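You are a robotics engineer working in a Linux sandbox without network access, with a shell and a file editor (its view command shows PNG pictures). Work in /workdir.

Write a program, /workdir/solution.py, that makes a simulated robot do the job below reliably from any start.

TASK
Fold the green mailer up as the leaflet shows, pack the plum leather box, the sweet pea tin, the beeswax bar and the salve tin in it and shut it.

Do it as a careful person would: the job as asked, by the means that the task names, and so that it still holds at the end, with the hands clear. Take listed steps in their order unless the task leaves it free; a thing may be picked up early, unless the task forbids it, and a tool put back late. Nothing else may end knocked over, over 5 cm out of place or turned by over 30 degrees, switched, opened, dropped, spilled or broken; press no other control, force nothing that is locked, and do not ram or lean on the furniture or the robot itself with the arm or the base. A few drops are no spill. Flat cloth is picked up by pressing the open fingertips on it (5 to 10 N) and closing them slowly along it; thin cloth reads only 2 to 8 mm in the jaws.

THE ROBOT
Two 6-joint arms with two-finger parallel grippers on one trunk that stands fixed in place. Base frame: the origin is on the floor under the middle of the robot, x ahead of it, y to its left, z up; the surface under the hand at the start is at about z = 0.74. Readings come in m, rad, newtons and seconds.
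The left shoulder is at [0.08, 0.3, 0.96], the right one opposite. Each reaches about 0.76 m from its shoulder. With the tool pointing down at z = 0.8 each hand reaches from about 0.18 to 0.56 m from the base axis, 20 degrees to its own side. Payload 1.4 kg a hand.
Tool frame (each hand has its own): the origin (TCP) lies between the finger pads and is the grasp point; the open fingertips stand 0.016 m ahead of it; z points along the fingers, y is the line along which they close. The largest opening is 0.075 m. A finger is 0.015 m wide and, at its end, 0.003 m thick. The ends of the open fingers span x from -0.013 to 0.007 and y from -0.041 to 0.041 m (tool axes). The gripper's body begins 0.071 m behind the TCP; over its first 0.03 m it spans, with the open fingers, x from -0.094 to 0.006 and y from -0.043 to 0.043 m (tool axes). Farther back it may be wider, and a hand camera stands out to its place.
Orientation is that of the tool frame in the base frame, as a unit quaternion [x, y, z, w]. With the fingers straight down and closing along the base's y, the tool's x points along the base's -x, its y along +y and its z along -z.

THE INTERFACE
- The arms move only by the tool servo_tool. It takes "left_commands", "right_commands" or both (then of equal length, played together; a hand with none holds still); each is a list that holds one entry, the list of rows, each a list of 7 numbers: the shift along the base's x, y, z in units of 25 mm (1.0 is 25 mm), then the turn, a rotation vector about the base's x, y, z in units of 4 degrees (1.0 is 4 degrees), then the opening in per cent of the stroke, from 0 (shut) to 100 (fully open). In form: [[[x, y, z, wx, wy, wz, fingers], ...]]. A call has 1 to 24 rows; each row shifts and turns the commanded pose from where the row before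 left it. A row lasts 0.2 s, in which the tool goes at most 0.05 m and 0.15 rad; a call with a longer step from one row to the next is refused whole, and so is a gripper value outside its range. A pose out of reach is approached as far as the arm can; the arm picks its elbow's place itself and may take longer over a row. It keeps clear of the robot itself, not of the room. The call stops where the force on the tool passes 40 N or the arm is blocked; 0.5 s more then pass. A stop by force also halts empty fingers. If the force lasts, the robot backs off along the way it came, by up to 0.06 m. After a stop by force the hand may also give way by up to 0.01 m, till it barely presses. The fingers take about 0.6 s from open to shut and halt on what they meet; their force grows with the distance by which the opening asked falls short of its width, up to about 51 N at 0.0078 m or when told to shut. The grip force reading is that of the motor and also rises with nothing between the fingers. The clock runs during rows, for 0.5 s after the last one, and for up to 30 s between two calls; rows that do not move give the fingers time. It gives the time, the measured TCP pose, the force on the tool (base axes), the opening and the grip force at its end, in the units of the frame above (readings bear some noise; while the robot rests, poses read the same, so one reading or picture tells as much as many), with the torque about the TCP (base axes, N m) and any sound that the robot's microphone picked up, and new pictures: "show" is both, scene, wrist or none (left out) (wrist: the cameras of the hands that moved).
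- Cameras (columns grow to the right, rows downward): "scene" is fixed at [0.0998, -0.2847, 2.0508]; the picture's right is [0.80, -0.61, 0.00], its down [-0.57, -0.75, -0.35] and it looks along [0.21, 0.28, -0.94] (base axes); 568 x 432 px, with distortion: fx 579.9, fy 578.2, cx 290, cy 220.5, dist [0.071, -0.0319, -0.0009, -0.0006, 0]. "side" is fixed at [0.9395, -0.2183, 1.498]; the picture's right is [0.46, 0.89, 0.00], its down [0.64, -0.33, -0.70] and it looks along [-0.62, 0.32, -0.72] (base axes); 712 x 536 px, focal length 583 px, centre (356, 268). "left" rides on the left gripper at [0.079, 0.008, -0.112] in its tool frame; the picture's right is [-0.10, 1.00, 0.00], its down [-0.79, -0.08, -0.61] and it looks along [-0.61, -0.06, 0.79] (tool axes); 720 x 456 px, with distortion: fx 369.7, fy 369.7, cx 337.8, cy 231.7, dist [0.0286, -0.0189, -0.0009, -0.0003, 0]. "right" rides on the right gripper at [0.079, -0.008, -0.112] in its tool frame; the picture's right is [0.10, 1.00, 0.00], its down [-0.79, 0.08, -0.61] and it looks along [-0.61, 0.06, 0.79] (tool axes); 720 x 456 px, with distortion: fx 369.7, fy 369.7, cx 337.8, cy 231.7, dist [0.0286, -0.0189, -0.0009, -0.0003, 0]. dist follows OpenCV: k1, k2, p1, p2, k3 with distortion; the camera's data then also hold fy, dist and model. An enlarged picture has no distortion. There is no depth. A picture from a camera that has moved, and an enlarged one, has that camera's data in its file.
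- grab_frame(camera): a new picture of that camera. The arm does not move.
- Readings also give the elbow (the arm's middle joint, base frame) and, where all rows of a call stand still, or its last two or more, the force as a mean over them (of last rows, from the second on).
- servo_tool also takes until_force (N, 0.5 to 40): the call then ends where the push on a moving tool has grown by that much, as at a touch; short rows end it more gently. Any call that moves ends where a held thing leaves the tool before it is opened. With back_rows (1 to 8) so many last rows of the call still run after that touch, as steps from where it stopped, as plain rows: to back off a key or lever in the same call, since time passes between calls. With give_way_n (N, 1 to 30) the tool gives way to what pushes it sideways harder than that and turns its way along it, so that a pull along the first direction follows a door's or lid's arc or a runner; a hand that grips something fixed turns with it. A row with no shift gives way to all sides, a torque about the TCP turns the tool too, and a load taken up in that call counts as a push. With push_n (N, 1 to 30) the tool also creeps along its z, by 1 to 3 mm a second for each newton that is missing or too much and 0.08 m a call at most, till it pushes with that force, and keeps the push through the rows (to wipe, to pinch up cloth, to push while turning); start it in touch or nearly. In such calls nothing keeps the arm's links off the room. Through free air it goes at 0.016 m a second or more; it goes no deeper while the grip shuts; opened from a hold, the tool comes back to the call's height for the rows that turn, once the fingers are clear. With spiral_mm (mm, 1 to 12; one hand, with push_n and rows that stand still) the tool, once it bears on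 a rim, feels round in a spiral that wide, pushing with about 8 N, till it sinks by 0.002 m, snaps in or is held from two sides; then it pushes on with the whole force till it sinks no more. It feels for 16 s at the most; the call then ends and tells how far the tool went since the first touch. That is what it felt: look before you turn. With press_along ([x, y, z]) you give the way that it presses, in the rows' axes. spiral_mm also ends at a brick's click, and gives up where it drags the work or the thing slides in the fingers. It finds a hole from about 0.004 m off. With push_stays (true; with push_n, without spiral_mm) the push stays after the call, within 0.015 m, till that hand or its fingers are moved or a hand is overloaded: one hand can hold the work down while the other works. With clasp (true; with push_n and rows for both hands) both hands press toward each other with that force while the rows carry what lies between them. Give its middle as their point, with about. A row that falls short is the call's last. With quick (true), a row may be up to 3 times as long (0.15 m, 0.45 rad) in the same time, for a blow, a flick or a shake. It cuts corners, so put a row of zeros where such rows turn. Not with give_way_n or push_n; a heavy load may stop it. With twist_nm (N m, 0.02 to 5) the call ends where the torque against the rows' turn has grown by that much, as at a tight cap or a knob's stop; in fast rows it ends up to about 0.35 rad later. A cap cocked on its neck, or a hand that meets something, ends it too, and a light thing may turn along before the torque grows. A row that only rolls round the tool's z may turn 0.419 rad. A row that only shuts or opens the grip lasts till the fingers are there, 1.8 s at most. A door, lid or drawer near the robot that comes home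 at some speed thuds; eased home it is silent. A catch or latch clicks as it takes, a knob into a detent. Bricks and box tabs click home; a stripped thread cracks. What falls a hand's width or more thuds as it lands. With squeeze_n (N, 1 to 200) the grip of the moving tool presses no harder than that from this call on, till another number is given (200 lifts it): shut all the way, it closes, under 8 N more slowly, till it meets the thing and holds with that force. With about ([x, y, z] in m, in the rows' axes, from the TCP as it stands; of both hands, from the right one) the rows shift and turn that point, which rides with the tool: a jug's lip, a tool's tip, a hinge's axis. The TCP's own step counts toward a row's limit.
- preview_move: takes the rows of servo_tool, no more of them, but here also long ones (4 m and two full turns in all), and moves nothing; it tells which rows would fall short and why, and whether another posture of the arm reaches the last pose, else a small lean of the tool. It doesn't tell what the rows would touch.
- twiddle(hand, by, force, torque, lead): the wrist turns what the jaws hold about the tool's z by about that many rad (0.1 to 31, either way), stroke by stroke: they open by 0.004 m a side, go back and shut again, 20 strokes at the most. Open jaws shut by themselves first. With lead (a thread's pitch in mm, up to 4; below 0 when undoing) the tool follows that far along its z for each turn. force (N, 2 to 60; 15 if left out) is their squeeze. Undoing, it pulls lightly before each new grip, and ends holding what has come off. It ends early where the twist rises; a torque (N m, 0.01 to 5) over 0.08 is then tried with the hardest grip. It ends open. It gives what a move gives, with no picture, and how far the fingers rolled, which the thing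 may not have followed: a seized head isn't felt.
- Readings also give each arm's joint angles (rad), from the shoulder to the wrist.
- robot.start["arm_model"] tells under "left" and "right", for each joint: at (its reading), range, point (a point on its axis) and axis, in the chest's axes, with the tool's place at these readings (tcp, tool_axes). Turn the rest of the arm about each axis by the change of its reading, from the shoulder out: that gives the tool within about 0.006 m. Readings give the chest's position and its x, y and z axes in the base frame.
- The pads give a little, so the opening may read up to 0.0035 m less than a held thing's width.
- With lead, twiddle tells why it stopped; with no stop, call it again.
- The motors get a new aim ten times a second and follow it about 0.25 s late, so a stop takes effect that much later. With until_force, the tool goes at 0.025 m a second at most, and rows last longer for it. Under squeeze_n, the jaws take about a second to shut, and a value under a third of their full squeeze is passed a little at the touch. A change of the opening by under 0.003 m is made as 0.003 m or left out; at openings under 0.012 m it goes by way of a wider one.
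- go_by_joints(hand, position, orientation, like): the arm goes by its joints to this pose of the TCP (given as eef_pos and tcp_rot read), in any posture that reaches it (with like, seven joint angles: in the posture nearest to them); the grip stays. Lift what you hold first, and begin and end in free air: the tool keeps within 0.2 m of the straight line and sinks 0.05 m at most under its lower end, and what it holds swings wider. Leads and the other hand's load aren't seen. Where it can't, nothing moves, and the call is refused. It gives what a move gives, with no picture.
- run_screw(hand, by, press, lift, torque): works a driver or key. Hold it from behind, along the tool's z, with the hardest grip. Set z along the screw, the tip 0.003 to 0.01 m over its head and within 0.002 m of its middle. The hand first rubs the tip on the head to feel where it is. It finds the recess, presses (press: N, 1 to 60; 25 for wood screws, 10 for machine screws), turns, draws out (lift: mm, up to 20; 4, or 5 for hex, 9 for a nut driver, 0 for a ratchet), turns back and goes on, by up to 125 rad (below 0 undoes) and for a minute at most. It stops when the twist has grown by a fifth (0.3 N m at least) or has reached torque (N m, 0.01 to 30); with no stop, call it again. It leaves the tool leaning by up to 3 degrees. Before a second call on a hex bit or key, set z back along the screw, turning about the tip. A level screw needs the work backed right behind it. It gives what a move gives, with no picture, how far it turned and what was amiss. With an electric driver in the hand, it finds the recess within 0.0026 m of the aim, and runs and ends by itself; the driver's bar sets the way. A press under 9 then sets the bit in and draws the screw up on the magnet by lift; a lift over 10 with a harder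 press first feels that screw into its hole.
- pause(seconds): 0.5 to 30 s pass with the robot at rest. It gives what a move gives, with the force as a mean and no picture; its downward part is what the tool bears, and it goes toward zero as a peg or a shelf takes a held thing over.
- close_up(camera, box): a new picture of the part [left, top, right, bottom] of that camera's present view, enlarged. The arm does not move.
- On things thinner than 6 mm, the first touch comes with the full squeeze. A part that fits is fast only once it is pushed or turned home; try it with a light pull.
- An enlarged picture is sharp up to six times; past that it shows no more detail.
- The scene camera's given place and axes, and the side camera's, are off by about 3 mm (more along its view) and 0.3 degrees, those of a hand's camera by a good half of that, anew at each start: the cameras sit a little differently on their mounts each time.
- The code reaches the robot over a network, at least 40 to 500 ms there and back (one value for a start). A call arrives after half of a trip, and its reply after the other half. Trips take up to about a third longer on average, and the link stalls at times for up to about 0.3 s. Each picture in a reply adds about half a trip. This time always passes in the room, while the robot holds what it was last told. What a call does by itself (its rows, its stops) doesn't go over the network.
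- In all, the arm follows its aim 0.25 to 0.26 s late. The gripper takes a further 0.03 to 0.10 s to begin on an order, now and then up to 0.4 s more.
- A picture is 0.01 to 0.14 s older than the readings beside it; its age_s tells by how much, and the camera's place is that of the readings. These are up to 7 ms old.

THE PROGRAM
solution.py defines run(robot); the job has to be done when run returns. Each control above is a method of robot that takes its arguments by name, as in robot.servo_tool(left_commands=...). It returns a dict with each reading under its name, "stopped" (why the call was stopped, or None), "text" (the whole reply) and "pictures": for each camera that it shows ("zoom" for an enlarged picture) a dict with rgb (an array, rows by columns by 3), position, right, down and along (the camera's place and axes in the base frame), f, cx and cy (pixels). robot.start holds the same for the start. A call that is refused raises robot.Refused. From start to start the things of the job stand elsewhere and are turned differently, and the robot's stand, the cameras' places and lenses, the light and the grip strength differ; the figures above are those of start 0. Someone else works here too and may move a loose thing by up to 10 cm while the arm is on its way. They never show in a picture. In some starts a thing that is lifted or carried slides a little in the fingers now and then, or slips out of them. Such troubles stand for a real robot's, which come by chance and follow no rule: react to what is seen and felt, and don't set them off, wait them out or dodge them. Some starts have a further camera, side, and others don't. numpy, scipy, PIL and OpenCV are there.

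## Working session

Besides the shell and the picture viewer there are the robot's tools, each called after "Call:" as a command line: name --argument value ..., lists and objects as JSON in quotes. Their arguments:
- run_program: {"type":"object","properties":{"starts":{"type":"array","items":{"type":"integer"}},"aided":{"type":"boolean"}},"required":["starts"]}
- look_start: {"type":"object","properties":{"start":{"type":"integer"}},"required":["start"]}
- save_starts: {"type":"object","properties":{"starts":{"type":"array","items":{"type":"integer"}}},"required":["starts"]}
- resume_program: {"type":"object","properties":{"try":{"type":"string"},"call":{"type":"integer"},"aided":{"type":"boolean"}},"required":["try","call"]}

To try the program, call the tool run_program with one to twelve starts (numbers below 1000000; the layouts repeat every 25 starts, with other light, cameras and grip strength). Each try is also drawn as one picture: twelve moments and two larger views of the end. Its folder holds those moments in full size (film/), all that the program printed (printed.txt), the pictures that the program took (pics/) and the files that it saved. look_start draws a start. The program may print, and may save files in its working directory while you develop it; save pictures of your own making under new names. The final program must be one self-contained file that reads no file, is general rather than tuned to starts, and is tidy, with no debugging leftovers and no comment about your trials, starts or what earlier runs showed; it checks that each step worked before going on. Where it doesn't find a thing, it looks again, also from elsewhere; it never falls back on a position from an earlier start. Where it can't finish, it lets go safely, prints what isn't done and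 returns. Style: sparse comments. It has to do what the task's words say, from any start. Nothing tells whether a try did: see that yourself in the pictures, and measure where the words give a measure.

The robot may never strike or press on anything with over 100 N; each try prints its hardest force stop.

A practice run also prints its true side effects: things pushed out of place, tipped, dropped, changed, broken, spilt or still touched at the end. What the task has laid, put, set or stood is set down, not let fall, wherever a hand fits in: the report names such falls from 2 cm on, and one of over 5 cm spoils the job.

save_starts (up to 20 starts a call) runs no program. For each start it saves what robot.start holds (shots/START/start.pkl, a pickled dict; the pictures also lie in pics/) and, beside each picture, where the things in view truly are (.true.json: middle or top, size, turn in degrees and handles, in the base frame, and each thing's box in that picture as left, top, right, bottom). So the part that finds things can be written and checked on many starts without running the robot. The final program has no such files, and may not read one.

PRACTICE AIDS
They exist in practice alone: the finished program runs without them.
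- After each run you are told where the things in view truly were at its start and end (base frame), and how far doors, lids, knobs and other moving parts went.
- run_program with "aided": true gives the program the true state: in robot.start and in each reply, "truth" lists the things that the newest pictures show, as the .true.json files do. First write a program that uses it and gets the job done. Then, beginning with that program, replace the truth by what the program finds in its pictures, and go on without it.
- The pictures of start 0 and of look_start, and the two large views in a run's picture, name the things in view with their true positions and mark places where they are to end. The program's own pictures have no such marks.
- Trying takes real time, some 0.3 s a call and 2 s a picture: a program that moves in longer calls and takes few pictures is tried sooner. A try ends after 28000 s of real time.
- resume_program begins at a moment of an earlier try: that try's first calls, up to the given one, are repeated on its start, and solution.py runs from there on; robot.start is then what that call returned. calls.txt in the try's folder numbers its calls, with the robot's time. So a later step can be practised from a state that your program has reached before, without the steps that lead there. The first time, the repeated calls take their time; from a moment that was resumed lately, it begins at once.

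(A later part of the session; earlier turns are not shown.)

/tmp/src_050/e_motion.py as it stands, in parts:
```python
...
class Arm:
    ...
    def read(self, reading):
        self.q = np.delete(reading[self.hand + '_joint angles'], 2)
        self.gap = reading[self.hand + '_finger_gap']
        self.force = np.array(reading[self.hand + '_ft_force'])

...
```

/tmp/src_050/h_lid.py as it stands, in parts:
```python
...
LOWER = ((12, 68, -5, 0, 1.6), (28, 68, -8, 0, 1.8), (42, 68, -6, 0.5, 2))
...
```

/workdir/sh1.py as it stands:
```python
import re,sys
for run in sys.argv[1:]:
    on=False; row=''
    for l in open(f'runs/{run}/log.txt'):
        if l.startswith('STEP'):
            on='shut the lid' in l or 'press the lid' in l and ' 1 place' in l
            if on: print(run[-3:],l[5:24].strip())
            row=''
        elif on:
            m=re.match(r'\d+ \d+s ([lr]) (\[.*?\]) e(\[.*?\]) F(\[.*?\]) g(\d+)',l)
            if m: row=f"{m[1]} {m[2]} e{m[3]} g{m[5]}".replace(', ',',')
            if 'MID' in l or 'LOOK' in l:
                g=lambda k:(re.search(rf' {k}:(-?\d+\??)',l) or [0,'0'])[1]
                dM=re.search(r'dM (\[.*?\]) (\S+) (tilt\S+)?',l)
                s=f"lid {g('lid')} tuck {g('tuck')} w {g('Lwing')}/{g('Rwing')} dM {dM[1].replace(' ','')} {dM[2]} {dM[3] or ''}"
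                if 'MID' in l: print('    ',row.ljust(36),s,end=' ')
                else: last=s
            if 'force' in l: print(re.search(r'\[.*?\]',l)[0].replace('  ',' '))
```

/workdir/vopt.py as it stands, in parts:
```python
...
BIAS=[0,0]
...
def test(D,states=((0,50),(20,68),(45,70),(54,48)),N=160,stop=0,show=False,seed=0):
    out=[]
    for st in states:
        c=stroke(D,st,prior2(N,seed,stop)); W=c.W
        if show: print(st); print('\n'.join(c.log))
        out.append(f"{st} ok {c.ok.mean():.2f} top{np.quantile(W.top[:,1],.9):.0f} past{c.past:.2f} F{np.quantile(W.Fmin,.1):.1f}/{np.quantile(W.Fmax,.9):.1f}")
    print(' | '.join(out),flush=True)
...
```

```bash
cd /workdir && sed -n 1,260p src/g_work.py
```

```text
def facing(z, x):
    z = unit(z)
    x = unit(x - z * (z @ x))
    return np.c_[x, np.cross(z, x), z]


def by_tip(R, point, tip=TIP):
    return pose(R, point - R @ tip)


def palm_down(T):
    """The poses lowered till the palm rests on a side wall."""
    return shifted(T, np.multiply.outer(TABLE_Z + 0.075 - T[..., 2, :] @ (*PALM, 1), EZ))


def crease(fold, angle, rest):
    """About the torque that holds a crease at this angle."""
    return PANELS[fold].length * (0.75 + angle / 400) * min((angle - rest) / (12 + 0.8 * max(rest, 0)), 1)


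def rest_after(angle):
    return 0.58 * (angle - 12)


DIRECTIONS = np.array([unit(d) for d in product((-1, -0.4, 0, 0.4, 1), repeat=3) if max(map(abs, d)) == 1])
HOLD, CLAMP, BRIDGE, SQUEEZE, SPAN = 20, 14, 22, 28, 0.07
ROUTES = ((0.02, 12), (0.008, 150), (0.002, 150))
# Rolling a side: angles of its two top creases, the fingertip's place on the inner wall, tilt, push, drag, the outer finger's place.
ROLL = ((23, 9, 36, 11, 2, 0.5, 200), (30, 9, 26, 11, 3, 1, 200), (55, 9, 24, 11, 3.6, 0.5, 200), (80, 10, 24, 12, 4.3, 0.5, 200),
        (95, 18, 24, 12, 4.6, 1, 132), (93, 42, 29, 9, 4.3, 2, 126), (92, 62, 38, 4, 3.5, 2, 118), (90, 77, 46, 0, 3, 2, 115),
        (90, 84, 49, 0, 1, 1, 114))
SIDES = {hand: [f'{hand} {name}' for name in ('outer', 'top', 'inner')] for hand in HANDS}
HOLDING = np.array([rot(EZ, rad(turn)) @ DOWN @ rot(EY, rad(lean)) for turn in range(0, 360, 30) for lean in (-12, 0, 12, 24)])
PARKED = {hand: Aim(pose(facing(-EZ, np.array([-0.5, s, 0])), (0.31, 0.3 * s, 0.93)), 0.04) for hand, s in SIDE.items()}


class Plan:
    """A stroke of one hand from a free entry on, with the pose in which the other hand holds the mailer down."""

    def __init__(self, cost, hand, entry, path, hold=None):
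        self.cost, self.hand, self.entry, self.path, self.hold = cost, hand, entry, path, hold


class Key:
    """A moment of a stroke across a crease. The fingertip's place and its push are given outward and up."""

    def __init__(self, state, tip, tilt, gap, push):
        self.state, self.tip, self.tilt, self.gap, self.push = state, np.array(tip), tilt, gap, push


def dearer(plan, by):
    if plan:
        plan.cost += by
    return plan


def cheapest(plans, good=10):
    """The first plan that is good enough, else the best, else None."""
    found = []
    for plan in filter(None, plans):
        found.append(plan)
        if plan.cost < good:
            break
    return min(found, key=lambda plan: plan.cost, default=None)


def best_plan(plans, what, good=10):
    plan = cheapest(plans, good)
    if not plan:
        raise NoPlan(f'no hand can get at the {what}')
    return plan


class Hands(Sight):
    """Travel through free space, and holding the mailer.

    The holding hand either presses it down, or has a grip: on an 'ear', the 'front', both 'ears', a 'side' or the 'back'."""

    holding, grip, way_out = None, None, None

    def fences(self):
        """Boxes round the leaflet and the neighbouring workplace; an item that lies there shows that they end sooner."""
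        for T, _ in self.things.values():
            x, y, _ = T[:3, 3] - self.home
            if x > 0.3 and abs(y) > 0.12:
                self.bounds[int(y > 0)] = min(self.bounds[int(y > 0)], abs(y) - 0.06)
            self.bounds[2] = max(self.bounds[2], 0.075 - y)
            self.bounds[3] = max(self.bounds[3], (0.055 - y) * (x > 0.16))
        right, left, far, near = self.bounds
        leaflet = pose(rot(EY, rad(27)), self.home + 0.335 * EX) @ pose(p=(0.1, (left - right) / 2, 0.1))
        neighbours = [(pose(p=self.home + (x + 0.4, -0.2 - y, 0)), np.array([0.4, 0.2, height]))
                      for x, y, height in ((-0.3, far, 0.15), (0.19, near, 0.045), (0.28, near, 0.11))]
        return [(leaflet, np.array([0.1, (left + right) / 2, 0.26])), *neighbours]

    def space(self, changes=None, without=()):
        panels = {name: T for name, T in self.belief.poses(changes).items() if name not in without}
        return Space(self.belief, panels, self.fences() + [box for name, box in self.things.items() if name not in without], self.cargo)

    def grips(self, hand):
        return self.holding == hand and self.grip is not None

    def hold(self, hand, way_out, grip=None):
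        self.let_go()
        self.holding, self.way_out, self.grip = hand, way_out, grip

    def room(self, hand, changes=None, without=(), alone=False):
        """The space of a working hand, beside the other one where that grips a wall or is to be parked."""
        other, space = OTHER[hand], self.space(changes, without)
        aim = self.arms[other].aim if self.grips(other) else PARKED[other] if alone else None
        return space.beside(other, aim.T, aim.gap, aim.push) if aim else space

    def way(self, hand, start, goal, space):
        """Aims along a clear way. The jaws change their opening on the way, or else travel with the smaller one."""
        wide, small = (choice((start, goal), key=lambda aim: aim.gap) for choice in (max, min))
        choices = [{start.gap, goal.gap}]
        if wide.gap > small.gap and all(space.cost(hand, wide.T[None], gap)[0] < 30 for gap in steps(small.gap, wide.gap, 0.01)[:-1]):
            choices.append({small.gap})
        for ask, gaps in product(ROUTES, choices):
            poses = route(hand, start.T, goal.T, gaps, space, *ask)
            if poses:
                near = sum(space.cost(hand, np.array(poses), max(gaps), extra) > 30 for extra in (0.022, 0.04, 0.06))
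                pace = 0.45 + 0.3 * np.max([np.pad(near, 2)[k:k + len(poses)] for k in (1, 2, 3)], 0)
                first, last = (gap if gap in gaps else small.gap for gap in (start.gap, goal.gap))
                way = [Aim(T, last if k > len(poses) // 3 else first, rows=pace[k]) for k, T in enumerate(poses)]
                return [Aim(start.T, first, rows=3)] * int(first != start.gap) + way + [Aim(goal.T, goal.gap, rows=0.01 if last == goal.gap else 3)]

    def ways(self, goals):
        """Clear ways for the hands, taken in the order given, or None."""
        now, ways, alone = {hand: arm.aim for hand, arm in self.arms.items()}, {}, self.space()
        for hand, goal in goals.items():
            other = now[OTHER[hand]]
            space = alone.beside(OTHER[hand], other.T, other.gap, other.push)
            if space.cost(hand, goal.T[None], goal.gap)[0] > alone.cost(hand, goal.T[None], goal.gap)[0] + TIGHT:
                return None
            ways[hand], now[hand] = self.way(hand, now[hand], goal, space), goal
            if not ways[hand]:
                return None
        return ways

    def together(self, ways):
        balls = []
        for hand, way in ways.items():
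            at = spread(self.arms[hand].aim, way, 0.045, 0.135)[1]
            balls.append(body(hand, self.belief.joints(hand, np.array([at(t).T for t in np.arange(1, 20) / 20])), STROKE, COARSE))
        return apart(*balls).min() > ARM_MARGIN

    def arrange(self, goals, last=False):
        """Bring the hands to these aims through free space."""
        goals = {hand: goal for hand, goal in goals.items()
                 if max(*distance(self.arms[hand].aim.T, goal.T), abs(self.arms[hand].aim.gap - goal.gap)) > 1e-4}
        if not goals:
            return
        if self.holding in goals:
            self.let_go()
        ways = self.ways(goals) or len(goals) > 1 and self.ways(dict(reversed(goals.items())))
        if not ways:
            if last:
                raise Failure('there is no clear way for the hands')
            self.arrange({hand: Aim(PARKED[hand].T, 0) if hand in self.cargo else PARKED[hand]
                          for hand in HANDS if hand in goals or not self.grips(hand)}, True)
            return self.arrange(goals, True)
        for batch in [ways] if len(ways) > 1 and self.together(ways) else [dict([way]) for way in ways.items()]:
            self.move(batch, 0.045, 0.135, **({'carrying': True} if self.cargo else {'squeeze_n': 200}))
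            astray = [hand for hand in batch if np.any(np.greater(distance(self.arms[hand].T, self.arms[hand].aim.T), (0.025, rad(9))))]
            for hand in astray:
                self.realign(hand)
            if astray:
                raise Stopped('a hand has not got to its place')

    def alone(self, hand, goal):
        """Bring a hand to this aim, and the other out of its way unless it has a grip."""
        other = OTHER[hand]
        self.arrange({hand: goal} if self.grips(other) else {other: PARKED[other], hand: goal})

    def way_off(self, hand, T, gap, space):
        """The nearest free pose to which a hand gets straight from where it touches."""
        lengths = np.arange(0.007, 0.08, 0.007)
        poses = pose(p=DIRECTIONS[:, None] * lengths[:, None]) @ T
        pierced = space.pierced(hand, np.concatenate([[[T]] * len(poses), poses], 1), gap)
        best = np.argsort(space.cost(hand, poses[:, 1], gap, 0.009) + 1e4 * pierced[:, 3])[:36]
        poses = poses[best]
        cost = space.cost(hand, poses.reshape(-1, 4, 4), gap, 0.009).reshape(poses.shape[:2]) + 1e4 * pierced[best]
        tips = space.room((poses[..., :3, :] @ (*TIP, 1)).reshape(-1, 3), 0.018).reshape(cost.shape)
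        cost += 0.2 * (1000 * np.maximum(0.018 - tips, 0)) ** 2
        total = np.cumsum(cost, 1) / 4 + 6 * cost + 400 * lengths + 3 * (poses[:, -1:, :3, 3] - T[:3, 3]) @ T[:3, 2] / lengths[-1]
        return poses[:, 2:].reshape(-1, 4, 4)[total[:, 2:].argmin()]

    def holder(self, hand, names, spaces, points, pushes):
        """The best pose in which an open hand holds the mailer down against these pushes, its lack of room and its drawbacks."""
        M, poses = self.belief.M, self.belief.poses()
        grid = np.array([(x, y, CARD) for x in np.arange(-0.05, 0.26, 0.025) for y in np.arange(-0.224, 0.23, 0.032)])
        T = M @ by_tip(HOLDING[None], grid[:, None]).reshape(-1, 4, 4)
        if self.holding == hand:
            T = np.r_[T, [self.arms[hand].aim.T]]
        for jaw in (1, -1):
            tips = T[:, :3] @ (0, jaw * SPAN / 2, TIP[2], 1)
            T = T[np.min([PANELS[name].beyond(apply(inv(poses[name]), tips)[:, :2]) for name in names], 0) < -0.009]
        twist = np.abs(np.cross(T[:, None, :3, 3] - points, pushes)[..., 2]).max(1)
        wish = (twist / 0.12) ** 2 + (deg(np.arccos(-T[:, 2, 2])) / 8) ** 2 + 4 * np.any(T != self.arms[hand].aim.T, (1, 2))
        strokes = np.stack([pose(p=0.03 * EZ) @ T] + [T] * len(spaces), 1)
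        best, worst = choose(hand, strokes, [Station(spaces[0], SPAN)] + [Station(space, SPAN, -HOLD * EZ) for space in spaces], wish)
        return T[best], worst, wish[best]

    def held(self, cost, hand, entry, path, states, supports=('floor',)):
        """The plan for a stroke through these states with a hold by the other hand, or None."""
        if self.grips(OTHER[hand]):
            return Plan(cost, hand, entry, path)
        spaces = [self.space(state).beside(hand, aim.T, aim.gap, aim.push) for state, aim in zip(states, path)]
        points, pushes = np.array([apply(aim.T, TIP) for aim in path]), np.array([aim.push for aim in path])
        hold, tight, drawback = self.holder(OTHER[hand], supports, spaces, points, pushes)
        log('   plan', hand, round(cost), round(tight), round(drawback, 1), (apply(inv(self.belief.M), hold[:3, 3]) * 1000).round())
        return Plan(cost + tight + drawback, hand, entry, path, hold) if tight < TIGHT else None

    def begin(self, plan):
        """Go to the plan's entry, hold the mailer down, look from close by and move the plan to where the mailer is seen."""
        other, before = OTHER[plan.hand], self.belief.M
        if plan.hold is None:
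            self.alone(plan.hand, plan.entry)
        elif self.holding == other and np.all(plan.hold == self.arms[other].aim.T):
            self.arrange({plan.hand: plan.entry})
        else:
            self.arrange({plan.hand: plan.entry, other: Aim(shifted(plan.hold, 0.03 * EZ), SPAN)})
        if plan.hold is not None and self.holding != other:
            self.arrange({other: Aim(shifted(plan.hold, 0.03 * EZ), SPAN)})
            self.move({other: [Aim(shifted(plan.hold, 0.009 * EZ))]}, 0.012)
            self.touch({other: [Aim(plan.hold), Aim(plan.hold, SPAN, -2 * EZ, 3), Aim(plan.hold, SPAN, -HOLD * EZ)]})
            self.hold(other, 0.03 * EZ)
        self.glance(plan.hand)
        shift, turn = distance(self.belief.M, before)
        if shift > 0.012 or turn > rad(5):
            raise Failure('the mailer has moved')
        change = self.belief.M @ inv(before)
        return [Aim(change @ aim.T, aim.gap, change[:3, :3] @ aim.push) for aim in plan.path]

    def touch(self, paths):
        """A slow move into contact; a force stop at the first touch is no harm."""
        try:
            self.move(paths, 0.003)
        except Stopped:
            self.move(paths, 0.002)

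    def let_go(self):
        hand = self.holding
        if hand:
            T, self.holding, self.grip = self.arms[hand].aim.T, None, None
            if self.arms[hand].aim.gap < 0.005:
                self.move({hand: [Aim(T, push=-EZ / 2)]})
                self.arms[hand].contact = TIP
                self.move({hand: [Aim(T, min(self.arms[hand].gap + 0.024, STROKE))]})
                self.move({hand: [Aim(shifted(T, self.way_out))]}, 0.018)
            else:
                self.move({hand: [Aim(T, push=-2 * EZ), Aim(shifted(T, 0.005 * EZ), rows=1.5), Aim(shifted(T, self.way_out))]}, 0.02)
            self.arms[hand].contact = TIP

    def slide(self, goal):
        """Drag the mailer to this pose by the wall that is gripped, if the hand can."""
        hand, M = self.holding, self.belief.M
        places = [between(M, goal, share) for share in steps(0, 1, 0.25)]
```

```bash
cd /workdir && sed -n 260,330p src/g_work.py; grep -n "def grip_side" -A28 src/g_work.py; grep -n "def creased" -A12 src/g_work.py; cat src/x_base.py; cat exp.py; cat src/z_run.txt; cat mkfinal.py
```

```text
        places = [between(M, goal, share) for share in steps(0, 1, 0.25)]
        path = np.array([place @ inv(M) @ self.arms[hand].aim.T for place in places])
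        costs = [self.room(hand, {'floor': place}, PANELS, True).cost(hand, T[None], 0.01, push=-CLAMP * EZ)[0] for place, T in zip(places, path)]
        log('   slide', hand, np.round(costs))
        if max(costs) < costs[0] + TIGHT:
            self.arrange({OTHER[hand]: PARKED[OTHER[hand]]})
            self.move({hand: [Aim(T, 0, -1.5 * EZ) for T in path]}, 0.012, 0.06)
            self.move({hand: [Aim(path[-1], 0, -CLAMP * EZ, 3)]})
            self.way_out = goal[:3, :3] @ M[:3, :3].T @ self.way_out
            self.belief.put(goal, 0.006)
            self.look()

    def creased(self, fold, angle):
        self.belief.set(fold, max(self.belief[fold][0], rad(rest_after(angle))), rad(4 + angle / 25))


class Work(Hands):
    """The strokes that fold the card."""

    def edge_keys(self, fold, name, spot, way, finger, angles, force, depth, tilt, gap, bend=()):
        """Keys that push a panel's edge up; force, depth, tilt and gap are tables over the angle."""
        keys, start, sunk = [], angles[0], None
        for angle in angles:
            state = {fold: angle, **{other: max(self.belief.angles[other], min(0.8 * (angle - start), most)) for other, most in zip(bend, (24, 11))}}
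            edge = apply(panel_poses(np.eye(4), {**self.belief.angles, **state})[name], spot)
            u, z, sunk = edge @ way, edge[2], min(edge[2], 0.015) if sunk is None else sunk
            push, deep, lean, wide = (np.interp(angle, *table) for table in (force, depth, tilt, gap))
            need = crease(fold, angle, start)
            lift = max((need - push * z) / max(u - PANELS[fold].point @ way, 0.01), -0.3 * push)
            deep, lean = max(deep / 1000, sunk), rad(lean)
            u += (finger < 0) * (0.003 + 0.107 * deep) - deep * np.sin(lean)
            keys.append(Key(state, (u, max(z - deep * np.cos(lean), 0)), deg(lean), wide / 1000, (-push, lift)))
        return keys

    def plan_across(self, hand, way, finger, keys, places, leans, touched, supports=('floor',), signs=(1, -1), after=None, turning=(50, 140)):
        """The best stroke through the keys by the outer (1) or the inner (-1) finger.

        Places along the crease and pairs of first and last sideways leans come with what each costs."""
        M, first = self.belief.M, keys[0]
        out, along = M[:3, :3] @ way, M[:3, :3] @ np.cross(EZ, way)
        keys = [Key(first.state, first.tip + offset, first.tilt, first.gap, (0, 0)) for offset in ((0.011, 0.035), (0.011, 0))] + keys
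        shares = np.interp([max(key.state.values()) + sum(key.state.values()) for key in keys], turning, (0, 1))
        strokes, wish = [], []
        for (place, dislike), sign, (start, end, strain) in product(places, signs, leans):
            strokes.append([])
            wish.append(dislike + strain)
            for key, share in zip(keys, shares):
                lean = start + share * (end - start)
                R = rot(along, rad(key.tilt)) @ rot(out, rad(lean)) @ facing(-EZ, sign * along)
                tip = TIP + (0.006 * np.clip(-sign * lean / 4, -1, 1) * (1 - share), finger * sign * key.gap / 2, 0)
                strokes[-1].append(by_tip(R, M[:3, 3] + key.tip[0] * out + place * along + key.tip[1] * EZ, tip))
        pushes = [key.push[0] * out + key.push[1] * EZ for key in keys]
        stations = [Station(self.room(hand, key.state, touched * (k > 1)), key.gap, push) for k, (key, push) in enumerate(zip(keys, pushes))]
        wish = np.array(wish) + (after(hand, np.array(strokes)[:, -1]) if after else 0)
        best, worst = choose(hand, np.array(strokes), stations, wish)
        log('   across', hand, round(worst), round(wish[best], 1), str(list(product(places, signs, leans))[best]).replace('np.float64', ''))
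        if worst < TIGHT:
            entry, *path = (Aim(T, key.gap, push) for T, key, push in zip(strokes[best], keys, pushes))
            return self.held(worst + wish[best], hand, entry, path, [key.state for key in keys[1:]], supports)

    def meet(self, plan):
        """Set a finger against the edge; returns the rest of the stroke, moved to where the edge was felt."""
        hand, (beside, edge, *arc) = plan.hand, self.begin(plan)
        out = unit(beside.T[:3, 3] - edge.T[:3, 3])
        down = -2 * EZ * (apply(beside.T, TIP)[2] < TABLE_Z + 0.006)
        self.move({hand: [Aim(shifted(beside.T, 0.008 * EZ))]}, 0.012)
        self.settle([hand], 0.004)
        self.touch({hand: [Aim(beside.T, push=down)]})
        if not down.any():
            return [edge, *arc]
        self.move({hand: [Aim(edge.T, push=0.75 * down), Aim(edge.T, push=edge.push + down / 2)]}, 0.005)
526:    def grip_side(self, hand):
527-        """Hold the box by a side wall."""
528-        if not (self.holding == hand and self.grip == 'side'):
529-            self.let_go()
530-            aim, = self.begin(best_plan([self.plan_astride(hand)], 'side wall'))
531-            self.move({hand: [Aim(shifted(aim.T, 0.04 * EZ), rows=2), aim]}, 0.012)
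532-            T = self.pinch(hand, 35)
533-            self.hold(hand, 0.05 * EZ, 'side')
534-            if self.arms[hand].gap < 0.004:
535-                self.let_go()
536-                raise Failure('the grip missed the side wall')
537-            self.move({hand: [Aim(T, 0, -CLAMP * EZ, 3)]})
538-
539-    def plan_hoist(self, hand, wall, states):
540-        """A grip on both edges of a raised ear that takes its wall through these states."""
541-        s, frames = SIDE[hand], np.array([self.belief.poses(state)[wall] for state in states])
542-        options = list(product((1, -1), range(-8, 49, 8)))
543-        grips = [by_tip(rot(EX, -s * rad(lean)) @ facing(-EZ, x * EY), mm(-100 * PANELS[wall].axis[1], s * (133 - lean / 6), 3.3 + 0.1 * abs(lean)))
544-                 for x, lean in options]
545-        strokes = np.array([[frames[0] @ shifted(T, 0.04 * EZ), *(frames @ T), frames[-1] @ T @ pose(p=-0.025 * EZ)] for T in grips])
546-        stations = [Station(self.room(hand, alone=True), STROKE)]
547-        stations += [Station(self.room(hand, state, [f'{hand} {wall} ear'], True), 0.064) for state in states + states[-1:]]
548-        best, worst = choose(hand, strokes, stations, [(lean / 12) ** 2 for _, lean in options])
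549-        log('   hoist', hand, wall, round(max(state[wall] for state in states)), round(worst), options[best])
550-        if worst < TIGHT:
551-            entry, *path, _ = strokes[best]
552-            plan = Plan(worst, hand, Aim(entry, STROKE), [Aim(T, STROKE, -1.3 * EZ) for T in path])
553-            plan.states = states
554-            return plan
272:    def creased(self, fold, angle):
273-        self.belief.set(fold, max(self.belief[fold][0], rad(rest_after(angle))), rad(4 + angle / 25))
274-
275-
276-class Work(Hands):
277-    """The strokes that fold the card."""
278-
279-    def edge_keys(self, fold, name, spot, way, finger, angles, force, depth, tilt, gap, bend=()):
280-        """Keys that push a panel's edge up; force, depth, tilt and gap are tables over the angle."""
281-        keys, start, sunk = [], angles[0], None
282-        for angle in angles:
283-            state = {fold: angle, **{other: max(self.belief.angles[other], min(0.8 * (angle - start), most)) for other, most in zip(bend, (24, 11))}}
284-            edge = apply(panel_poses(np.eye(4), {**self.belief.angles, **state})[name], spot)


import pickle, os, time, traceback
np.set_printoptions(suppress=True, precision=3, linewidth=200)
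LOG = open('log.txt', 'w')
def log(*a):
    print(*a, file=LOG, flush=True)
SHORT = lambda k: k.replace('left ', 'L').replace('right ', 'R').replace(' wall', '').replace('wall ', '').replace('lid wing', 'wing').replace('front ear', 'fe').replace('back ear', 'be').replace('lid tuck', 'tuck').replace(' flap', '')
LONG = {SHORT(n): n for n in FOLDS}
ITEM_NAMES = ('plum leather box', 'sweet pea tin', 'beeswax bar', 'salve tin')
def tool(down, across):
    z = unit(down); x = unit(np.asarray(across, float) - z * (z @ across))
    return np.c_[x, np.cross(z, x), z]
class _P(pickle.Pickler):
    def persistent_id(s, o):
        if isinstance(o, type) and globals().get(o.__name__) is o: return o.__name__
class _U(pickle.Unpickler):
    def persistent_load(s, n): return globals()[n]
class X(Job):
    cheat = False; fresh = (); limit = 1100
    def __init__(s, robot):
        s.n = 0; s.fing = {}; s.ang = {}; s.data = []; s.t = 0; s.trueM = None; s.true = {}; s.seen = set()
        super().__init__(robot)
        s.note(robot.start); log('wall clock', time.strftime('%X'))
    def note(s, r):
        for t in r.get('truth') or []:
            s.true[t['name']] = t
            if 'now' in t and t['name'].startswith('green'): s.ang[SHORT(t['name'][13:])] = t['now']; s.seen.add(SHORT(t['name'][13:]))
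            if t['name'] == 'green mailer': s.trueM = pose(rot(EZ, rad(t['yaw'] + 90)), t['centre'][:2] + [.74]); s.tilt = t['tilt']; s.truez = t['centre'][2]
    def true_things(s):
        for n in ITEM_NAMES:
            if n in s.true: t = s.true[n]; s.things[n] = pose(rot(EZ, rad(t['yaw'])), t['centre']), np.array(t['size']) / 2
    def show_truth(s, tag, belief=True):
        if s.trueM is None:
            log('  ', tag, s.n, f'{s.t:.0f}s', s.belief['place'], ' '.join(f'{SHORT(k)}:{v:.0f}' for k, v in s.belief.angles.items() if abs(v) > .6)); return
        b = s.belief.angles
        log('  ', tag, s.n, f'{s.t:.0f}s', 'dM', (apply(inv(s.M), s.trueM[:3, 3])[:2] * 1000).round(1).tolist(), round(deg(rotvec(s.trueM[:3, :3] @ s.M[:3, :3].T))[2], 1), f'tilt{s.tilt}' if s.tilt else '',
            ' '.join(f"{k}:{v:.0f}{'' if k in s.seen else '?'}" + (f'({b[LONG[k]]:.0f})' if k in LONG and abs(b[LONG[k]] - v) > 1.5 else '') for k, v in sorted(s.ang.items()) if abs(v) > .6 or k in LONG and abs(b[LONG[k]]) > 1.5))
        s.fresh, s.seen = s.seen, set()
    def adopt(s):
        s.belief.set('place', (*s.trueM[:2, 3], heading(s.trueM)), [1e-3, 1e-3, .01])
        for k, v in s.ang.items():
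            if k in LONG and (k in s.fresh or not s.cheat): s.belief.set(LONG[k], rad(v), .01)
    def look(s, cameras=None, folds=()):
        views, count = super().look(cameras, folds)
        s.show_truth('LOOK ' + str(count.astype(int).tolist()))
        return views, count
    def item_error(s, name, T):
        t = s.true.get(name)
        if not t: return (T[:2, 3] * 1000).round().tolist()
        return ((T[:3, 3] - t['centre']) * 1000).round().astype(int).tolist() + [round((deg(heading(T)) - t['yaw'] + 90) % 180 - 90)]
    def announce(s, what):
        s.k = getattr(s, 'k', 0) + 1
        log('STEP', s.k, what, s.tries[what], 'place', s.belief['place'] * (1, 1, 57.3), s.holding, s.grip)
        s.tries[what] -= 1; s.checkpoint(f'{s.k:02d}'); s.tries[what] += 1
        if s.t > s.limit: raise SystemExit
    def trouble(s, failure):
        log('TROUBLE', repr(failure), traceback.format_exc()[-500:] if not isinstance(failure, Failure) else '')
    def recover(s, failure):
        try: super().recover(failure)
        except Exception as e: log('TROUBLE in recover', traceback.format_exc()[-500:]); raise
    def report(s):
        if s.trueM is None: return
        s.zoom('side' if 'side' in s.fixed else 'scene', s.outline()); s.show_truth('MID')
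        for h, a in s.arms.items():
            if np.abs(a.aim.push).max() > .5 and a.aim.push[2] > -10:
                d = solve_joints(h, a.sent) - a.q
                fr = FRICTION + FRICTION_RISE * np.abs(loads(h, a.q, a.push)); tau = STIFFNESS * (d - a.way * fr); J = np.array([give(h, a.q, e) * STIFFNESS for e in np.eye(3)]); w = 1 / (STIFFNESS * fr)
                F = np.linalg.lstsq(J.T * w[:, None], tau * w, rcond=None)[0]
                log('      force', h, (F @ s.M[:3, :3]).round(1), 'ff', (a.aim.push @ s.M[:3, :3]).round(1))
    M = property(lambda s: s.belief.M)
    def checkpoint(s, name):
        d = dict(s.__dict__); d.pop('robot'); d['data'] = []
        _P(open(f'ck_{name}.pkl', 'wb')).dump(d); log('CHECKPOINT', name, s.n, f't={s.t}', time.strftime('%X'), f'cpu {time.process_time():.0f}')
    @classmethod
    def restore(c, robot, f):
        s = c.__new__(c); s.__dict__.update(_U(open('/workdir/runs/' + f, 'rb')).load()); s.robot = robot; s.n0 = s.n
        for k, v in dict(cargo={}, clicks=0, home=s.M, bounds=mm(280, 280, 440)).items(): s.__dict__.setdefault(k, v)
        s.belief.__dict__.setdefault('locked', set())
        return s
    def rewind(s, run, n):
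        s.n = n; s.note(s.robot.start)
        for h, a in s.arms.items():
            a.read(s.robot.start)
            D = [d for d in pickle.load(open(f'/workdir/runs/{run}/data.pkl', 'rb')) if d['h'] == h and d['n'] <= n]
            if D:
                d = D[-1]; a.restart(d['rows'][-1][6] * STROKE / 100); a.way, a.push = d['way'], d['push']; a.path = a.links
                a.aim = Aim(a.T, a.aim.gap, a.push); a.sent = joint_frames(h, d['cmd'])[0]
    def call(s, control, **k):
        before = {h: a.q.copy() for h, a in s.arms.items()}
        s.n += 1
        r = super().call(control, **k); s.t = r.get('time', s.t); s.note(r)
        if control == 'servo_tool':
            extra = [l[:150] for l in r['text'].split('\n') if not l.startswith(('time', 'left_', 'right_', 'chest', 'left joints', 'right joints', 'truth', 'stopped')) and l]
            log(s.n, f'{s.t:.0f}s', *[f"{h[0]} {s.tip(h).round().astype(int).tolist()} e{((a.T[:3,3]-a.aim.T[:3,3])@s.M[:3,:3]*1000).round(0).astype(int).tolist()} F{a.force.round().astype(int).tolist()} g{a.gap*1000:.0f}" for h, a in s.arms.items() if h + '_commands' in k], (r['stopped'] or '')[:90], extra or '')
            for h, a in s.arms.items():
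                if h + '_commands' in k:
                    s.data.append(dict(n=s.n, h=h, q=a.q, before=before[h], cmd=solve_joints(h, a.sent), wanted=a.wanted, way=a.way, push=a.aim.push, rows=k[h + '_commands'][0], F=a.force))
            pickle.dump(s.data, open('data.pkl', 'wb'))
        return r
    def tip(s, h):
        return (apply(inv(s.M) @ s.arms[h].T, (0, s.fing.get(h, 0) * s.arms[h].gap / 2, .016)) * 1000).round(1)
    def at(s, p, R, f=0, gap=.075, push=(0, 0, 0)):
        a = Aim(s.M @ pose(R, np.array(p) / 1000 - R @ np.array([0, f * gap / 2, .016])), gap, s.M[:3, :3] @ push); a.f = f
        return a
    def go(s, left=None, right=None, settle=False, **k):
        P = {h: v if isinstance(v, list) else [v] for h, v in (('left', left), ('right', right)) if v is not None}
        for h, v in P.items():
            for a in v:
                s.fing[h] = getattr(a, 'f', 0)
                if joint_room(solve_joints(h, a.T)) < .02: log('   TIGHT', h, solve_joints(h, a.T))
        r = s.move(P, **k)
        if settle: s.settle(P)
        return r
def guard(f):
    def run(robot):
        try: f(robot)
        except (Exception, SystemExit):
            log(traceback.format_exc()[-900:])
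        log('END', time.strftime('%X'), f'cpu {time.process_time():.0f}')
    return run
@guard
def run(robot):
    x=X(robot); log('RESULT', x.work()); x.checkpoint('end'); x.report()


def run(robot):
    job = Job(robot)
    undone = job.work()
    if undone:
        print(f'Not done: could not {undone}, nor go on from there; {len(job.packed)} of the {len(ITEMS)} items are packed.')
    else:
        print('The mailer is folded, packed and shut.')
import glob,re,ast,py_compile
text='"""Folds the green mailer, packs the four items in it and shuts it."""\n'+''.join(open(f).read() for f in sorted(glob.glob('/workdir/src/[a-w]_*.py')))+open('/workdir/src/z_run.txt').read()
text=''.join(l for l in text.splitlines(True) if not re.match(r'\s*(log\(|self\.report\(\)|self\.announce\(|self\.trouble\()',l))
open('/workdir/solution.py','w').write(text); py_compile.compile('/workdir/solution.py',doraise=True)
tree=ast.parse(text); import collections,builtins
words=collections.Counter(re.findall(r'[A-Za-z_]\w*',text))
print('used once:',[w for n in ast.walk(tree) for w in ([n.name] if isinstance(n,(ast.FunctionDef,ast.ClassDef)) else [n.id] if isinstance(n,ast.Name) and not hasattr(builtins,n.id) else [n.asname or n.name] if isinstance(n,ast.alias) else []) if words[w]==1])
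print(len(text.splitlines()),'lines')
```

```bash
cd /workdir && export OMP_NUM_THREADS=1 && cat > t10.py <<'EOF'
exec(open('/workdir/vopt.py').read())
BIAS[:]=.002,0
PR=[(76,46,20,52,(1,3.5)),(84,46,8,62,(0,4)),(90,46,2,70,(0,7))]
A=dict(s1=lambda l:np.interp(l,(0,45),(40,46)),lower=list(LOWER),
  tuck=[(45,80,-2,2,2.4),(46,96,6,3.8,2.7),(47,110,12,4.6,2.8),(58,113,21,4.2,3),(71,113,32,4,3)],again=0,gain=.8,press=PR)
import time; t=time.time()
test(A,((0,50),),show=True,N=300); print(time.time()-t)
EOF
python3 t10.py; for s in 200 201 205 208 210 213 217 223; do python3 sh1.py 050_start$s | head -12; done 2>&1 | cut -c1-150 | head -70
```

```text
(0, 50)
lowered: lid[40 45 51] tuck[69 78 86] s1[30 38 43] past 0.00 rear 0.29 rim 0.00 fw 0.00 Fx[1 2 3] Fz[-4 -3 -2] miss[-3  2  8][-5  0  5] g59
0: lid[40 45 52] tuck[ 85  95 104] s1[30 38 43] past 0.00 rear 0.14 rim 0.00 fw 0.00 Fx[3 4 5] Fz[-4 -3 -3] miss[-5  2  9][-6 -1  5] g54
1: lid[39 45 52] tuck[103 113 122] s1[31 40 49] past 0.00 rear 0.27 rim 0.00 fw 0.00 Fx[3 4 7] Fz[-4 -4 -3] miss[-7 -1  7][-4 -1  2] g48
2: lid[47 57 65] tuck[105 114 128] s1[33 41 53] past 0.01 rear 0.92 rim 0.01 fw 0.00 Fx[2 4 7] Fz[-5 -3 -2] miss[-9  1  7][-6  1  8] g49
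3: lid[63 70 77] tuck[105 113 126] s1[32 40 52] past 0.01 rear 0.98 rim 0.01 fw 0.06 Fx[1 4 8] Fz[-4 -3 -2] miss[-5  2  5][-4  2  7] g50
p0: lid[68 75 78] tuck[ 99 101 116] s1[26 29 37] past 0.01 rear 1.00 rim 0.55 fw 0.20 Fx[0 1 2] Fz[-4 -3 -2] miss[-4  1  4][-5  1  5] g52
p1: lid[80 85 88] tuck[91 94 98] s1[17 19 28] past 0.00 rear 1.00 rim 0.97 fw 0.02 Fx[-1  0  0] Fz[-4 -3 -2] miss[-5 -1  2][-2  3  7] g62
p2: lid[90 90 90] tuck[88 89 89] s1[12 14 15] past 0.00 rear 1.00 rim 0.99 fw 0.01 Fx[-1  0  1] Fz[-8 -6 -4] miss[-5 -1  2][-2  3  7] g70
(0, 50) ok 0.99 top126 past0.01 F-0.6/6.7
10.944008827209473
200 33 shut the lid 1 p
     r [-29,27,130] e[1,1,0] g72          lid 47 tuck 86 w 91/94 dM [1.6,2.2] 0.4  [ 2.4 0.2 -4.1]
     r [-27,26,122] e[0,0,-1] g62         lid 50 tuck 103 w 91/94 dM [2.6,2.3] 0.4  [ 4.  0.2 -2.8]
     r [-22,26,117] e[2,0,0] g56          lid 52 tuck 118 w 91/94 dM [2.6,2.3] 0.4  [ 4.1 0.1 -2.4]
     r [-20,26,110] e[4,1,-2] g54         lid 51 tuck 124 w 91/94 dM [2.6,2.3] 0.4  [ 3.5 0. -1.6]
     r [-13,28,100] e[15,3,10] g57        lid 47 tuck 127 w 91/94 dM [2.6,2.3] 0.4  [ 1.1 -0.1 -2.5]
     r [-14,28,98] e[23,4,16] g57         lid 48 tuck 127 w 91/94 dM [2.6,2.3] 0.4  [ 0.1 0.2 -3.3]
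     r [-16,29,95] e[28,7,21] g57         lid 50 tuck 126 w 91/94 dM [2.6,2.3] 0.4  [-0.4 0.3 -4.1]
     r [-16,28,108] e[35,2,29] g68        lid 37 tuck 114 w 91/94 dM [-3.4,2.2] 0.4  [ -2.1  2.8 -15.3]
200 34 shut the lid 2 p
     r [-45,28,124] e[2,2,-5] g71         lid 41 tuck 112 w 91/94 dM [-34.2,1.5] -0.5  [ 1.9 -0.6 -0.7]
     r [-31,29,122] e[13,3,0] g62         lid 43 tuck 112 w 91/94 dM [-9.2,-0.3] -4.5  [ 1.5 -0.2 -1.3]
201 30 shut the lid 1 p
     l [-26,-25,129] e[4,1,-2] g70        lid 43 tuck 94 w 89?/93 dM [3.0,-3.2] -0.1  [ 1.4 -0.1 -1.7]
     l [-21,-24,122] e[6,2,-1] g61        lid 46 tuck 111 w 89?/93 dM [4.0,-3.1] -0.1  [ 2. -0. -1.]
     l [-21,-24,117] e[8,3,0] g58         lid 48 tuck 118 w 89?/93 dM [4.0,-3.1] -0.1  [ 2.2 -0.3 -1.4]
     l [-19,-25,112] e[11,3,1] g52        lid 47 tuck 125 w 89?/93 dM [4.0,-3.1] -0.1  [ 1.4 -0.3 -1.5]
     l [-16,-28,101] e[20,1,12] g56       lid 48 tuck 127 w 89?/93 dM [4.0,-3.1] -0.1  [ 0.5 -0.7 -4. ]
     l [-18,-29,96] e[25,-1,17] g57       lid 50 tuck 127 w 89?/93 dM [4.0,-3.1] -0.1  [ 0. -0.7 -5.4]
     l [-18,-28,93] e[26,-3,20] g57       lid 52 tuck 127 w 89?/93 dM [4.0,-3.1] -0.1  [ 0.6 -0.9 -7.1]
     l [-14,-27,110] e[38,-1,30] g68      lid 38 tuck 113 w 89?/93 dM [4.0,-4.1] -0.1  [ -2.7 -2.9 -14.3]
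201 31 shut the lid 2 p
     l [1,-41,117] e[2,0,-7] g72          lid 46 tuck 108 w 89/93 dM [19.3,-2.9] 3.0  [1.5 0.5 0.4]
     l [15,-43,115] e[13,-2,-1] g62       lid 44 tuck 118 w 89?/93 dM [34.3,-2.3] 5.0  [ 0.5 0.4 -0.3]
205 32 shut the lid 1 p
     r [-27,39,130] e[2,-1,-1] g70        lid 47 tuck 88 w 93/94? dM [-0.4,-0.8] 0.1  [ 2.1 0.6 -3.1]
     r [-25,37,121] e[2,-3,-3] g62        lid 50 tuck 105 w 93/94? dM [-0.4,-0.8] 0.1  [ 3.  0. -1.7]
     r [-22,38,117] e[4,-5,-3] g59        lid 53 tuck 115 w 93/94? dM [-0.4,-0.8] 0.1  [ 3.7 0.6 -1.8]
     r [-20,38,110] e[6,-7,-5] g53        lid 50 tuck 123 w 93/94? dM [-0.4,-0.8] 0.1  [ 2.5 0.2 -0.8]
     r [-13,42,99] e[17,-4,4] g57         lid 47 tuck 128 w 93/94? dM [-0.4,-0.8] 0.1  [ 0.3 0.4 -2.4]
     r [-14,43,98] e[25,-2,11] g57        lid 48 tuck 127 w 93/94? dM [-0.4,-0.8] 0.1  [-1.8 -0.1 -1.7]
     r [-16,44,95] e[29,0,14] g57         lid 50 tuck 127 w 93/94? dM [-0.4,-0.8] 0.1  [-2.1 0.1 -2.7]
     r [-17,44,106] e[35,3,25] g70        lid 37 tuck 116 w 93/94? dM [-9.4,-1.2] 0.1  [ -2.6  4.2 -11.5]
205 33 shut the lid 2 p
     r [-44,41,127] e[4,0,-3] g70         lid 45 tuck 105 w 93/94 dM [-33.2,-9.4] -3.4  [ 1.7 -0. -2.2]
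     r [-32,40,120] e[13,-1,-2] g61       lid 43 tuck 115 w 93/94? dM [-17.1,-10.0] -5.4  [ 0.8 -0.4 -0.4]
208 28 shut the lid 1 p
     r [-29,25,128] e[1,-1,-3] g72        lid 46 tuck 84 w 93/90? dM [1.2,1.2] 0.3  [ 1.8 0.1 -1.5]
     r [-25,24,121] e[3,-2,-2] g62        lid 48 tuck 102 w 93/90? dM [1.2,1.2] 0.3  [ 3.  0.4 -2.1]
     r [-22,23,118] e[5,-4,0] g56         lid 49 tuck 112 w 93/90? dM [1.2,1.2] 0.3  [ 3.3 0.6 -2.2]
     r [-24,24,109] e[4,-5,-3] g53        lid 52 tuck 117 w 93/90? dM [1.2,1.2] 0.3  [ 2.8 0.4 -1.8]
     r [-21,25,93] e[9,-5,2] g57          lid 57 tuck 122 w 93/90? dM [1.2,1.2] 0.3  [ 2.4 0.9 -3.2]
     r [-48,26,76] e[6,0,-3] g70          lid 79 tuck 70 w 93/90? dM [-6.9,2.1] 1.3  [-1.4 0.1 -2.2]
208 29 shut the lid 2 p
     r [-31,27,124] e[3,1,-7] g71         lid 48 tuck 82 w 93/90? dM [2.5,0.0] 0.1  [ 1.6 -0.2 -0.2]
     r [-24,26,119] e[7,0,-3] g62         lid 53 tuck 93 w 93/90? dM [8.5,-1.0] -0.9  [ 2.  0. -1.1]
     r [-26,25,116] e[9,0,-3] g57         lid 54 tuck 98 w 93/90? dM [8.5,-1.0] -0.9  [ 1.9 -0.1 -0.8]
     r [-28,25,110] e[8,-1,-4] g55        lid 57 tuck 100 w 93/90? dM [8.5,-1.0] -0.9  [ 1.9 -0. -0.6]
210 33 shut the lid 1 p
     r [-29,39,131] e[0,-2,-1] g71        lid 45 tuck 86 w 90/94? dM [1.3,-2.8] 0.6  [ 2.1 0. -2.3]
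     r [-26,38,124] e[1,-3,0] g61         lid 48 tuck 103 w 90/94? dM [1.3,-2.8] 0.6  [ 3.3 0.1 -2.2]
     r [-24,38,115] e[2,-5,-2] g57        lid 51 tuck 115 w 90/94? dM [1.3,-2.8] 0.6  [ 3.6 0.3 -2. ]
     r [-21,38,110] e[3,-7,-4] g54        lid 50 tuck 122 w 90/94? dM [1.3,-2.8] 0.6  [ 2.6 -0.1 -0.8]
     r [-11,43,101] e[16,-3,8] g58        lid 45 tuck 126 w 90/94? dM [1.3,-2.8] 0.6  [ 0.5 0.3 -3. ]
     r [-13,44,99] e[25,-1,15] g58        lid 46 tuck 125 w 90/94? dM [1.3,-2.8] 0.6  [-1.4 -0.1 -3. ]
     r [-15,44,97] e[29,2,20] g58         lid 48 tuck 125 w 90/94? dM [0.3,-2.8] -0.4  [-1.9 -0.1 -3.8]
     r [-19,47,106] e[33,6,25] g69        lid 34 tuck 116 w 90/94? dM [-11.8,-1.1] 0.6  [ -2.4  2.9 -10.8]
210 34 shut the lid 2 p
     r [-29,7,119] e[-31,-18,-2] g70      lid 74 tuck 83 w 90/94 dM [58.7,-16.1] 4.2 tilt6 [ 6.4 1.9 -3.5]
     r [-14,-3,111] e[-18,-27,-2] g62     lid 80 tuck 79 w 90/94? dM [67.1,-22.6] 10.2 tilt11 [ 6.6 3.4 -5.6]
213 34 shut the lid 1 p
     l [-23,-28,133] e[6,-2,2] g71        lid 39 tuck 96 w 92?/93 dM [-0.3,-1.9] -0.5  [ 1.1 0. -2.6]
     l [-18,-27,124] e[9,-1,1] g60        lid 40 tuck 113 w 92?/93 dM [-0.3,-1.9] -0.5  [ 1.8 0.1 -1.8]
     l [-18,-27,120] e[13,-1,4] g57       lid 41 tuck 119 w 92?/93 dM [-0.3,-1.9] -0.5  [ 2.1 -0.2 -2.8]
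     l [-20,-26,114] e[13,-1,6] g54       lid 45 tuck 122 w 92?/93 dM [-1.3,-1.9] -0.5  [ 1.9 -0.1 -3.4]
     l [-22,-26,97] e[15,-2,14] g57       lid 54 tuck 123 w 92?/93 dM [-0.3,-1.9] -0.5  [ 2.6 -0.7 -6.1]
     l [-23,-26,92] e[17,-2,15] g57       lid 57 tuck 123 w 92?/93 dM [-0.3,-1.9] -0.5  [ 2.5 -0.8 -6.5]
     l [-46,-25,76] e[7,1,-3] g69         lid 80 tuck 98 w 92?/93 dM [-6.3,-2.0] -0.5  [-1.5 -0.3 -2.6]
213 35 press the lid ho
     l [-32,25,68] e[0,0,-3] g30          lid 91 tuck 89 w 92/93 dM [-1.8,-0.3] 0.1  217 27 shut the lid 1 p
```

```bash
cd /workdir && for s in 200 201 205 208 210 211 213 215 217 220 223; do echo "== $s"; awk '/^STEP/{st=$0} /LOOK/{if(st~/pack item 1|fold the tuck 1|shut the lid 1/) last[st]=$0} END{for(k in last) print substr(k,1,26), last[k]}' runs/050_start$s/log.txt | sed -E 's/ ?[LR](be|fe|inner|outer|top):[-0-9?()]+//g' | sort -k2 -n | cut -c1-190; done
```

```text
== 200
STEP 22 pack item 1 of 4 1    LOOK [106, 97] 330 639s dM [1.2, 1.4] 0.1  back:89 front:89
STEP 30 fold the tuck 1 pl    LOOK [673, 548] 436 852s dM [2.1, 0.8] 0.2  Lwing:-1 back:90 front:89 lid:2 tuck:50
STEP 33 shut the lid 1 pla    LOOK [205, 61] 518 991s dM [-44.1, 1.5] 0.5  Lwing:91 Rwing:94 back:90(102) front:90?(39) lid:20(26) tuck:78(30)
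== 201
STEP 20 pack item 1 of 4 1    LOOK [111, 91] 320 576s dM [-0.1, 1.8] -1.3  back:89 front:89
STEP 27 fold the tuck 1 pl    LOOK [699, 525] 423 759s dM [1.7, -2.8] -0.2  Lwing:-1 back:89 front:89 lid:-9(-0) tuck:56
STEP 30 shut the lid 1 pla    LOOK [542, 339] 502 891s dM [1.9, -2.5] -0.1  Lwing:89 Rwing:93 back:90(63) front:90? lid:21(66) tuck:81(35)
== 205
STEP 21 pack item 1 of 4 1    LOOK [574, 453] 332 551s dM [-1.4, -1.0] 0.2  Lwing:-1? Rwing:-1 back:89 front:89
STEP 29 fold the tuck 1 pl    LOOK [609, 451] 423 720s dM [-1.2, -1.1] -0.5  Lwing:1 Rwing:-1 back:89 front:89 lid:-6(-0) tuck:52
STEP 32 shut the lid 1 pla    LOOK [262, 37] 506 853s dM [-51.9, -7.4] 0.9  Lwing:93 Rwing:94 back:90(103) front:90(25) lid:17(23) tuck:81(41)
== 208
STEP 19 pack item 1 of 4 1    LOOK [641, 533] 292 494s dM [0.4, -0.1] -0.1  Lwing:1? back:89 front:90
STEP 25 fold the tuck 1 pl    LOOK [727, 598] 393 686s dM [0.0, -0.9] -0.4  Lwing:1 back:89 front:90 lid:-8(1) tuck:50
STEP 28 shut the lid 1 pla    LOOK [306, 236] 472 809s dM [-0.4, -0.3] 0.1  Lwing:93 Rwing:90 back:91 front:90 lid:44 tuck:70
== 210
STEP 22 pack item 1 of 4 1    LOOK [103, 80] 374 658s dM [1.2, -3.1] -0.3  Lwing:1 back:89 front:89 tuck:1
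STEP 30 fold the tuck 1 pl    LOOK [473, 360] 500 881s dM [1.0, -2.6] 0.5  Lwing:1 back:89 front:89 lid:-7?(1) tuck:51
STEP 33 shut the lid 1 pla    LOOK [422, 211] 572 1018s dM [-0.1, -2.4] 0.2  Lwing:90 Rwing:94 back:90(59) front:90? lid:17(80) tuck:76(-10)
== 211
STEP 18 pack item 1 of 4 1    LOOK [557, 477] 289 497s dM [0.3, -5.0] -0.2  Lwing:1? Rwing:1 back:89 front:89
STEP 24 fold the tuck 1 pl    LOOK [641, 533] 375 666s dM [0.1, -5.1] 0.4  Lwing:1 Rwing:1 back:89 front:89 lid:-6(1) tuck:51
STEP 27 shut the lid 1 pla    LOOK [230, 75] 460 808s dM [-39.9, -4.8] 0.3  Lwing:89 Rwing:92 back:90(88) front:90? lid:22(79) tuck:74(26)
== 213
STEP 23 pack item 1 of 4 1    LOOK [546, 470] 331 578s dM [-1.2, -0.4] -0.3  Rwing:5 back:90 front:89
STEP 31 fold the tuck 1 pl    LOOK [635, 471] 445 795s dM [-1.0, -0.2] 0.3  Lwing:-1 Rwing:5 back:89 front:89 lid:-8(2) tuck:53
STEP 34 shut the lid 1 pla    LOOK [346, 246] 520 920s dM [-1.3, -0.5] -0.1  Lwing:92? Rwing:93 back:91 front:89 lid:80 tuck:98(92)
== 215
STEP 20 pack item 1 of 4 1    LOOK [118, 103] 308 671s dM [-4.5, -3.8] -0.1  Lwing:1 Rwing:1 back:91 front:90
STEP 26 fold the tuck 1 pl    LOOK [459, 363] 389 860s dM [-3.6, -3.7] -0.2  Lwing:1 Rwing:1 back:90 front:90(88) lid:1 tuck:50
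STEP 29 shut the lid 1 pla    LOOK [336, 83] 461 1014s dM [-27.9, -3.8] -0.5  Lwing:89 Rwing:94(96) back:91(98) front:90(71) lid:16(21) tuck:59(28)
== 217
STEP 18 pack item 1 of 4 1    LOOK [103, 69] 278 507s dM [-2.4, 5.8] -1.1  back:89 front:90
STEP 24 fold the tuck 1 pl    LOOK [567, 424] 375 702s dM [-0.4, -0.5] 0.5  back:88 front:90 lid:-9?(-6) tuck:72
STEP 27 shut the lid 1 pla    LOOK [166, 131] 453 851s dM [-1.5, 0.0] 0.3  Lwing:84? Rwing:97 back:91 front:90 lid:46 tuck:67
== 220
STEP 17 pack item 1 of 4 1    LOOK [405, 357] 264 495s dM [-0.2, -1.7] -0.3  Lwing:1 back:90 front:89
STEP 18 pack item 1 of 4 2    LOOK [107, 94] 274 524s dM [-0.2, -2.4] -0.2  Lwing:1 back:90 front:89
STEP 25 fold the tuck 1 pl    LOOK [546, 447] 367 730s dM [0.1, -1.8] 0.3  Lwing:1 back:89 front:89 lid:-7?(2) tuck:52
STEP 28 shut the lid 1 pla    LOOK [348, 94] 444 873s dM [-58.6, -1.3] -0.5  Lwing:91(94) Rwing:94 back:90(114) front:90(15) lid:16(19) tuck:65(-1)
== 223
STEP 19 pack item 1 of 4 1    LOOK [624, 542] 300 486s dM [-2.0, -0.6] -0.2  back:89 front:89 lid:4
STEP 21 pack item 1 of 4 2    LOOK [110, 81] 318 520s dM [-1.9, 0.6] -0.3  back:89 front:89 lid:4
STEP 32 fold the tuck 1 pl    LOOK [665, 551] 466 769s dM [-2.9, -1.2] 0.1  Lwing:-1 back:89 front:89 lid:-7?(2) tuck:55
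STEP 35 shut the lid 1 pla    LOOK [412, 236] 541 892s dM [-2.5, -0.5] -0.1  Lwing:90 Rwing:91 back:91(83) front:89? lid:34(46) tuck:73(63)
```

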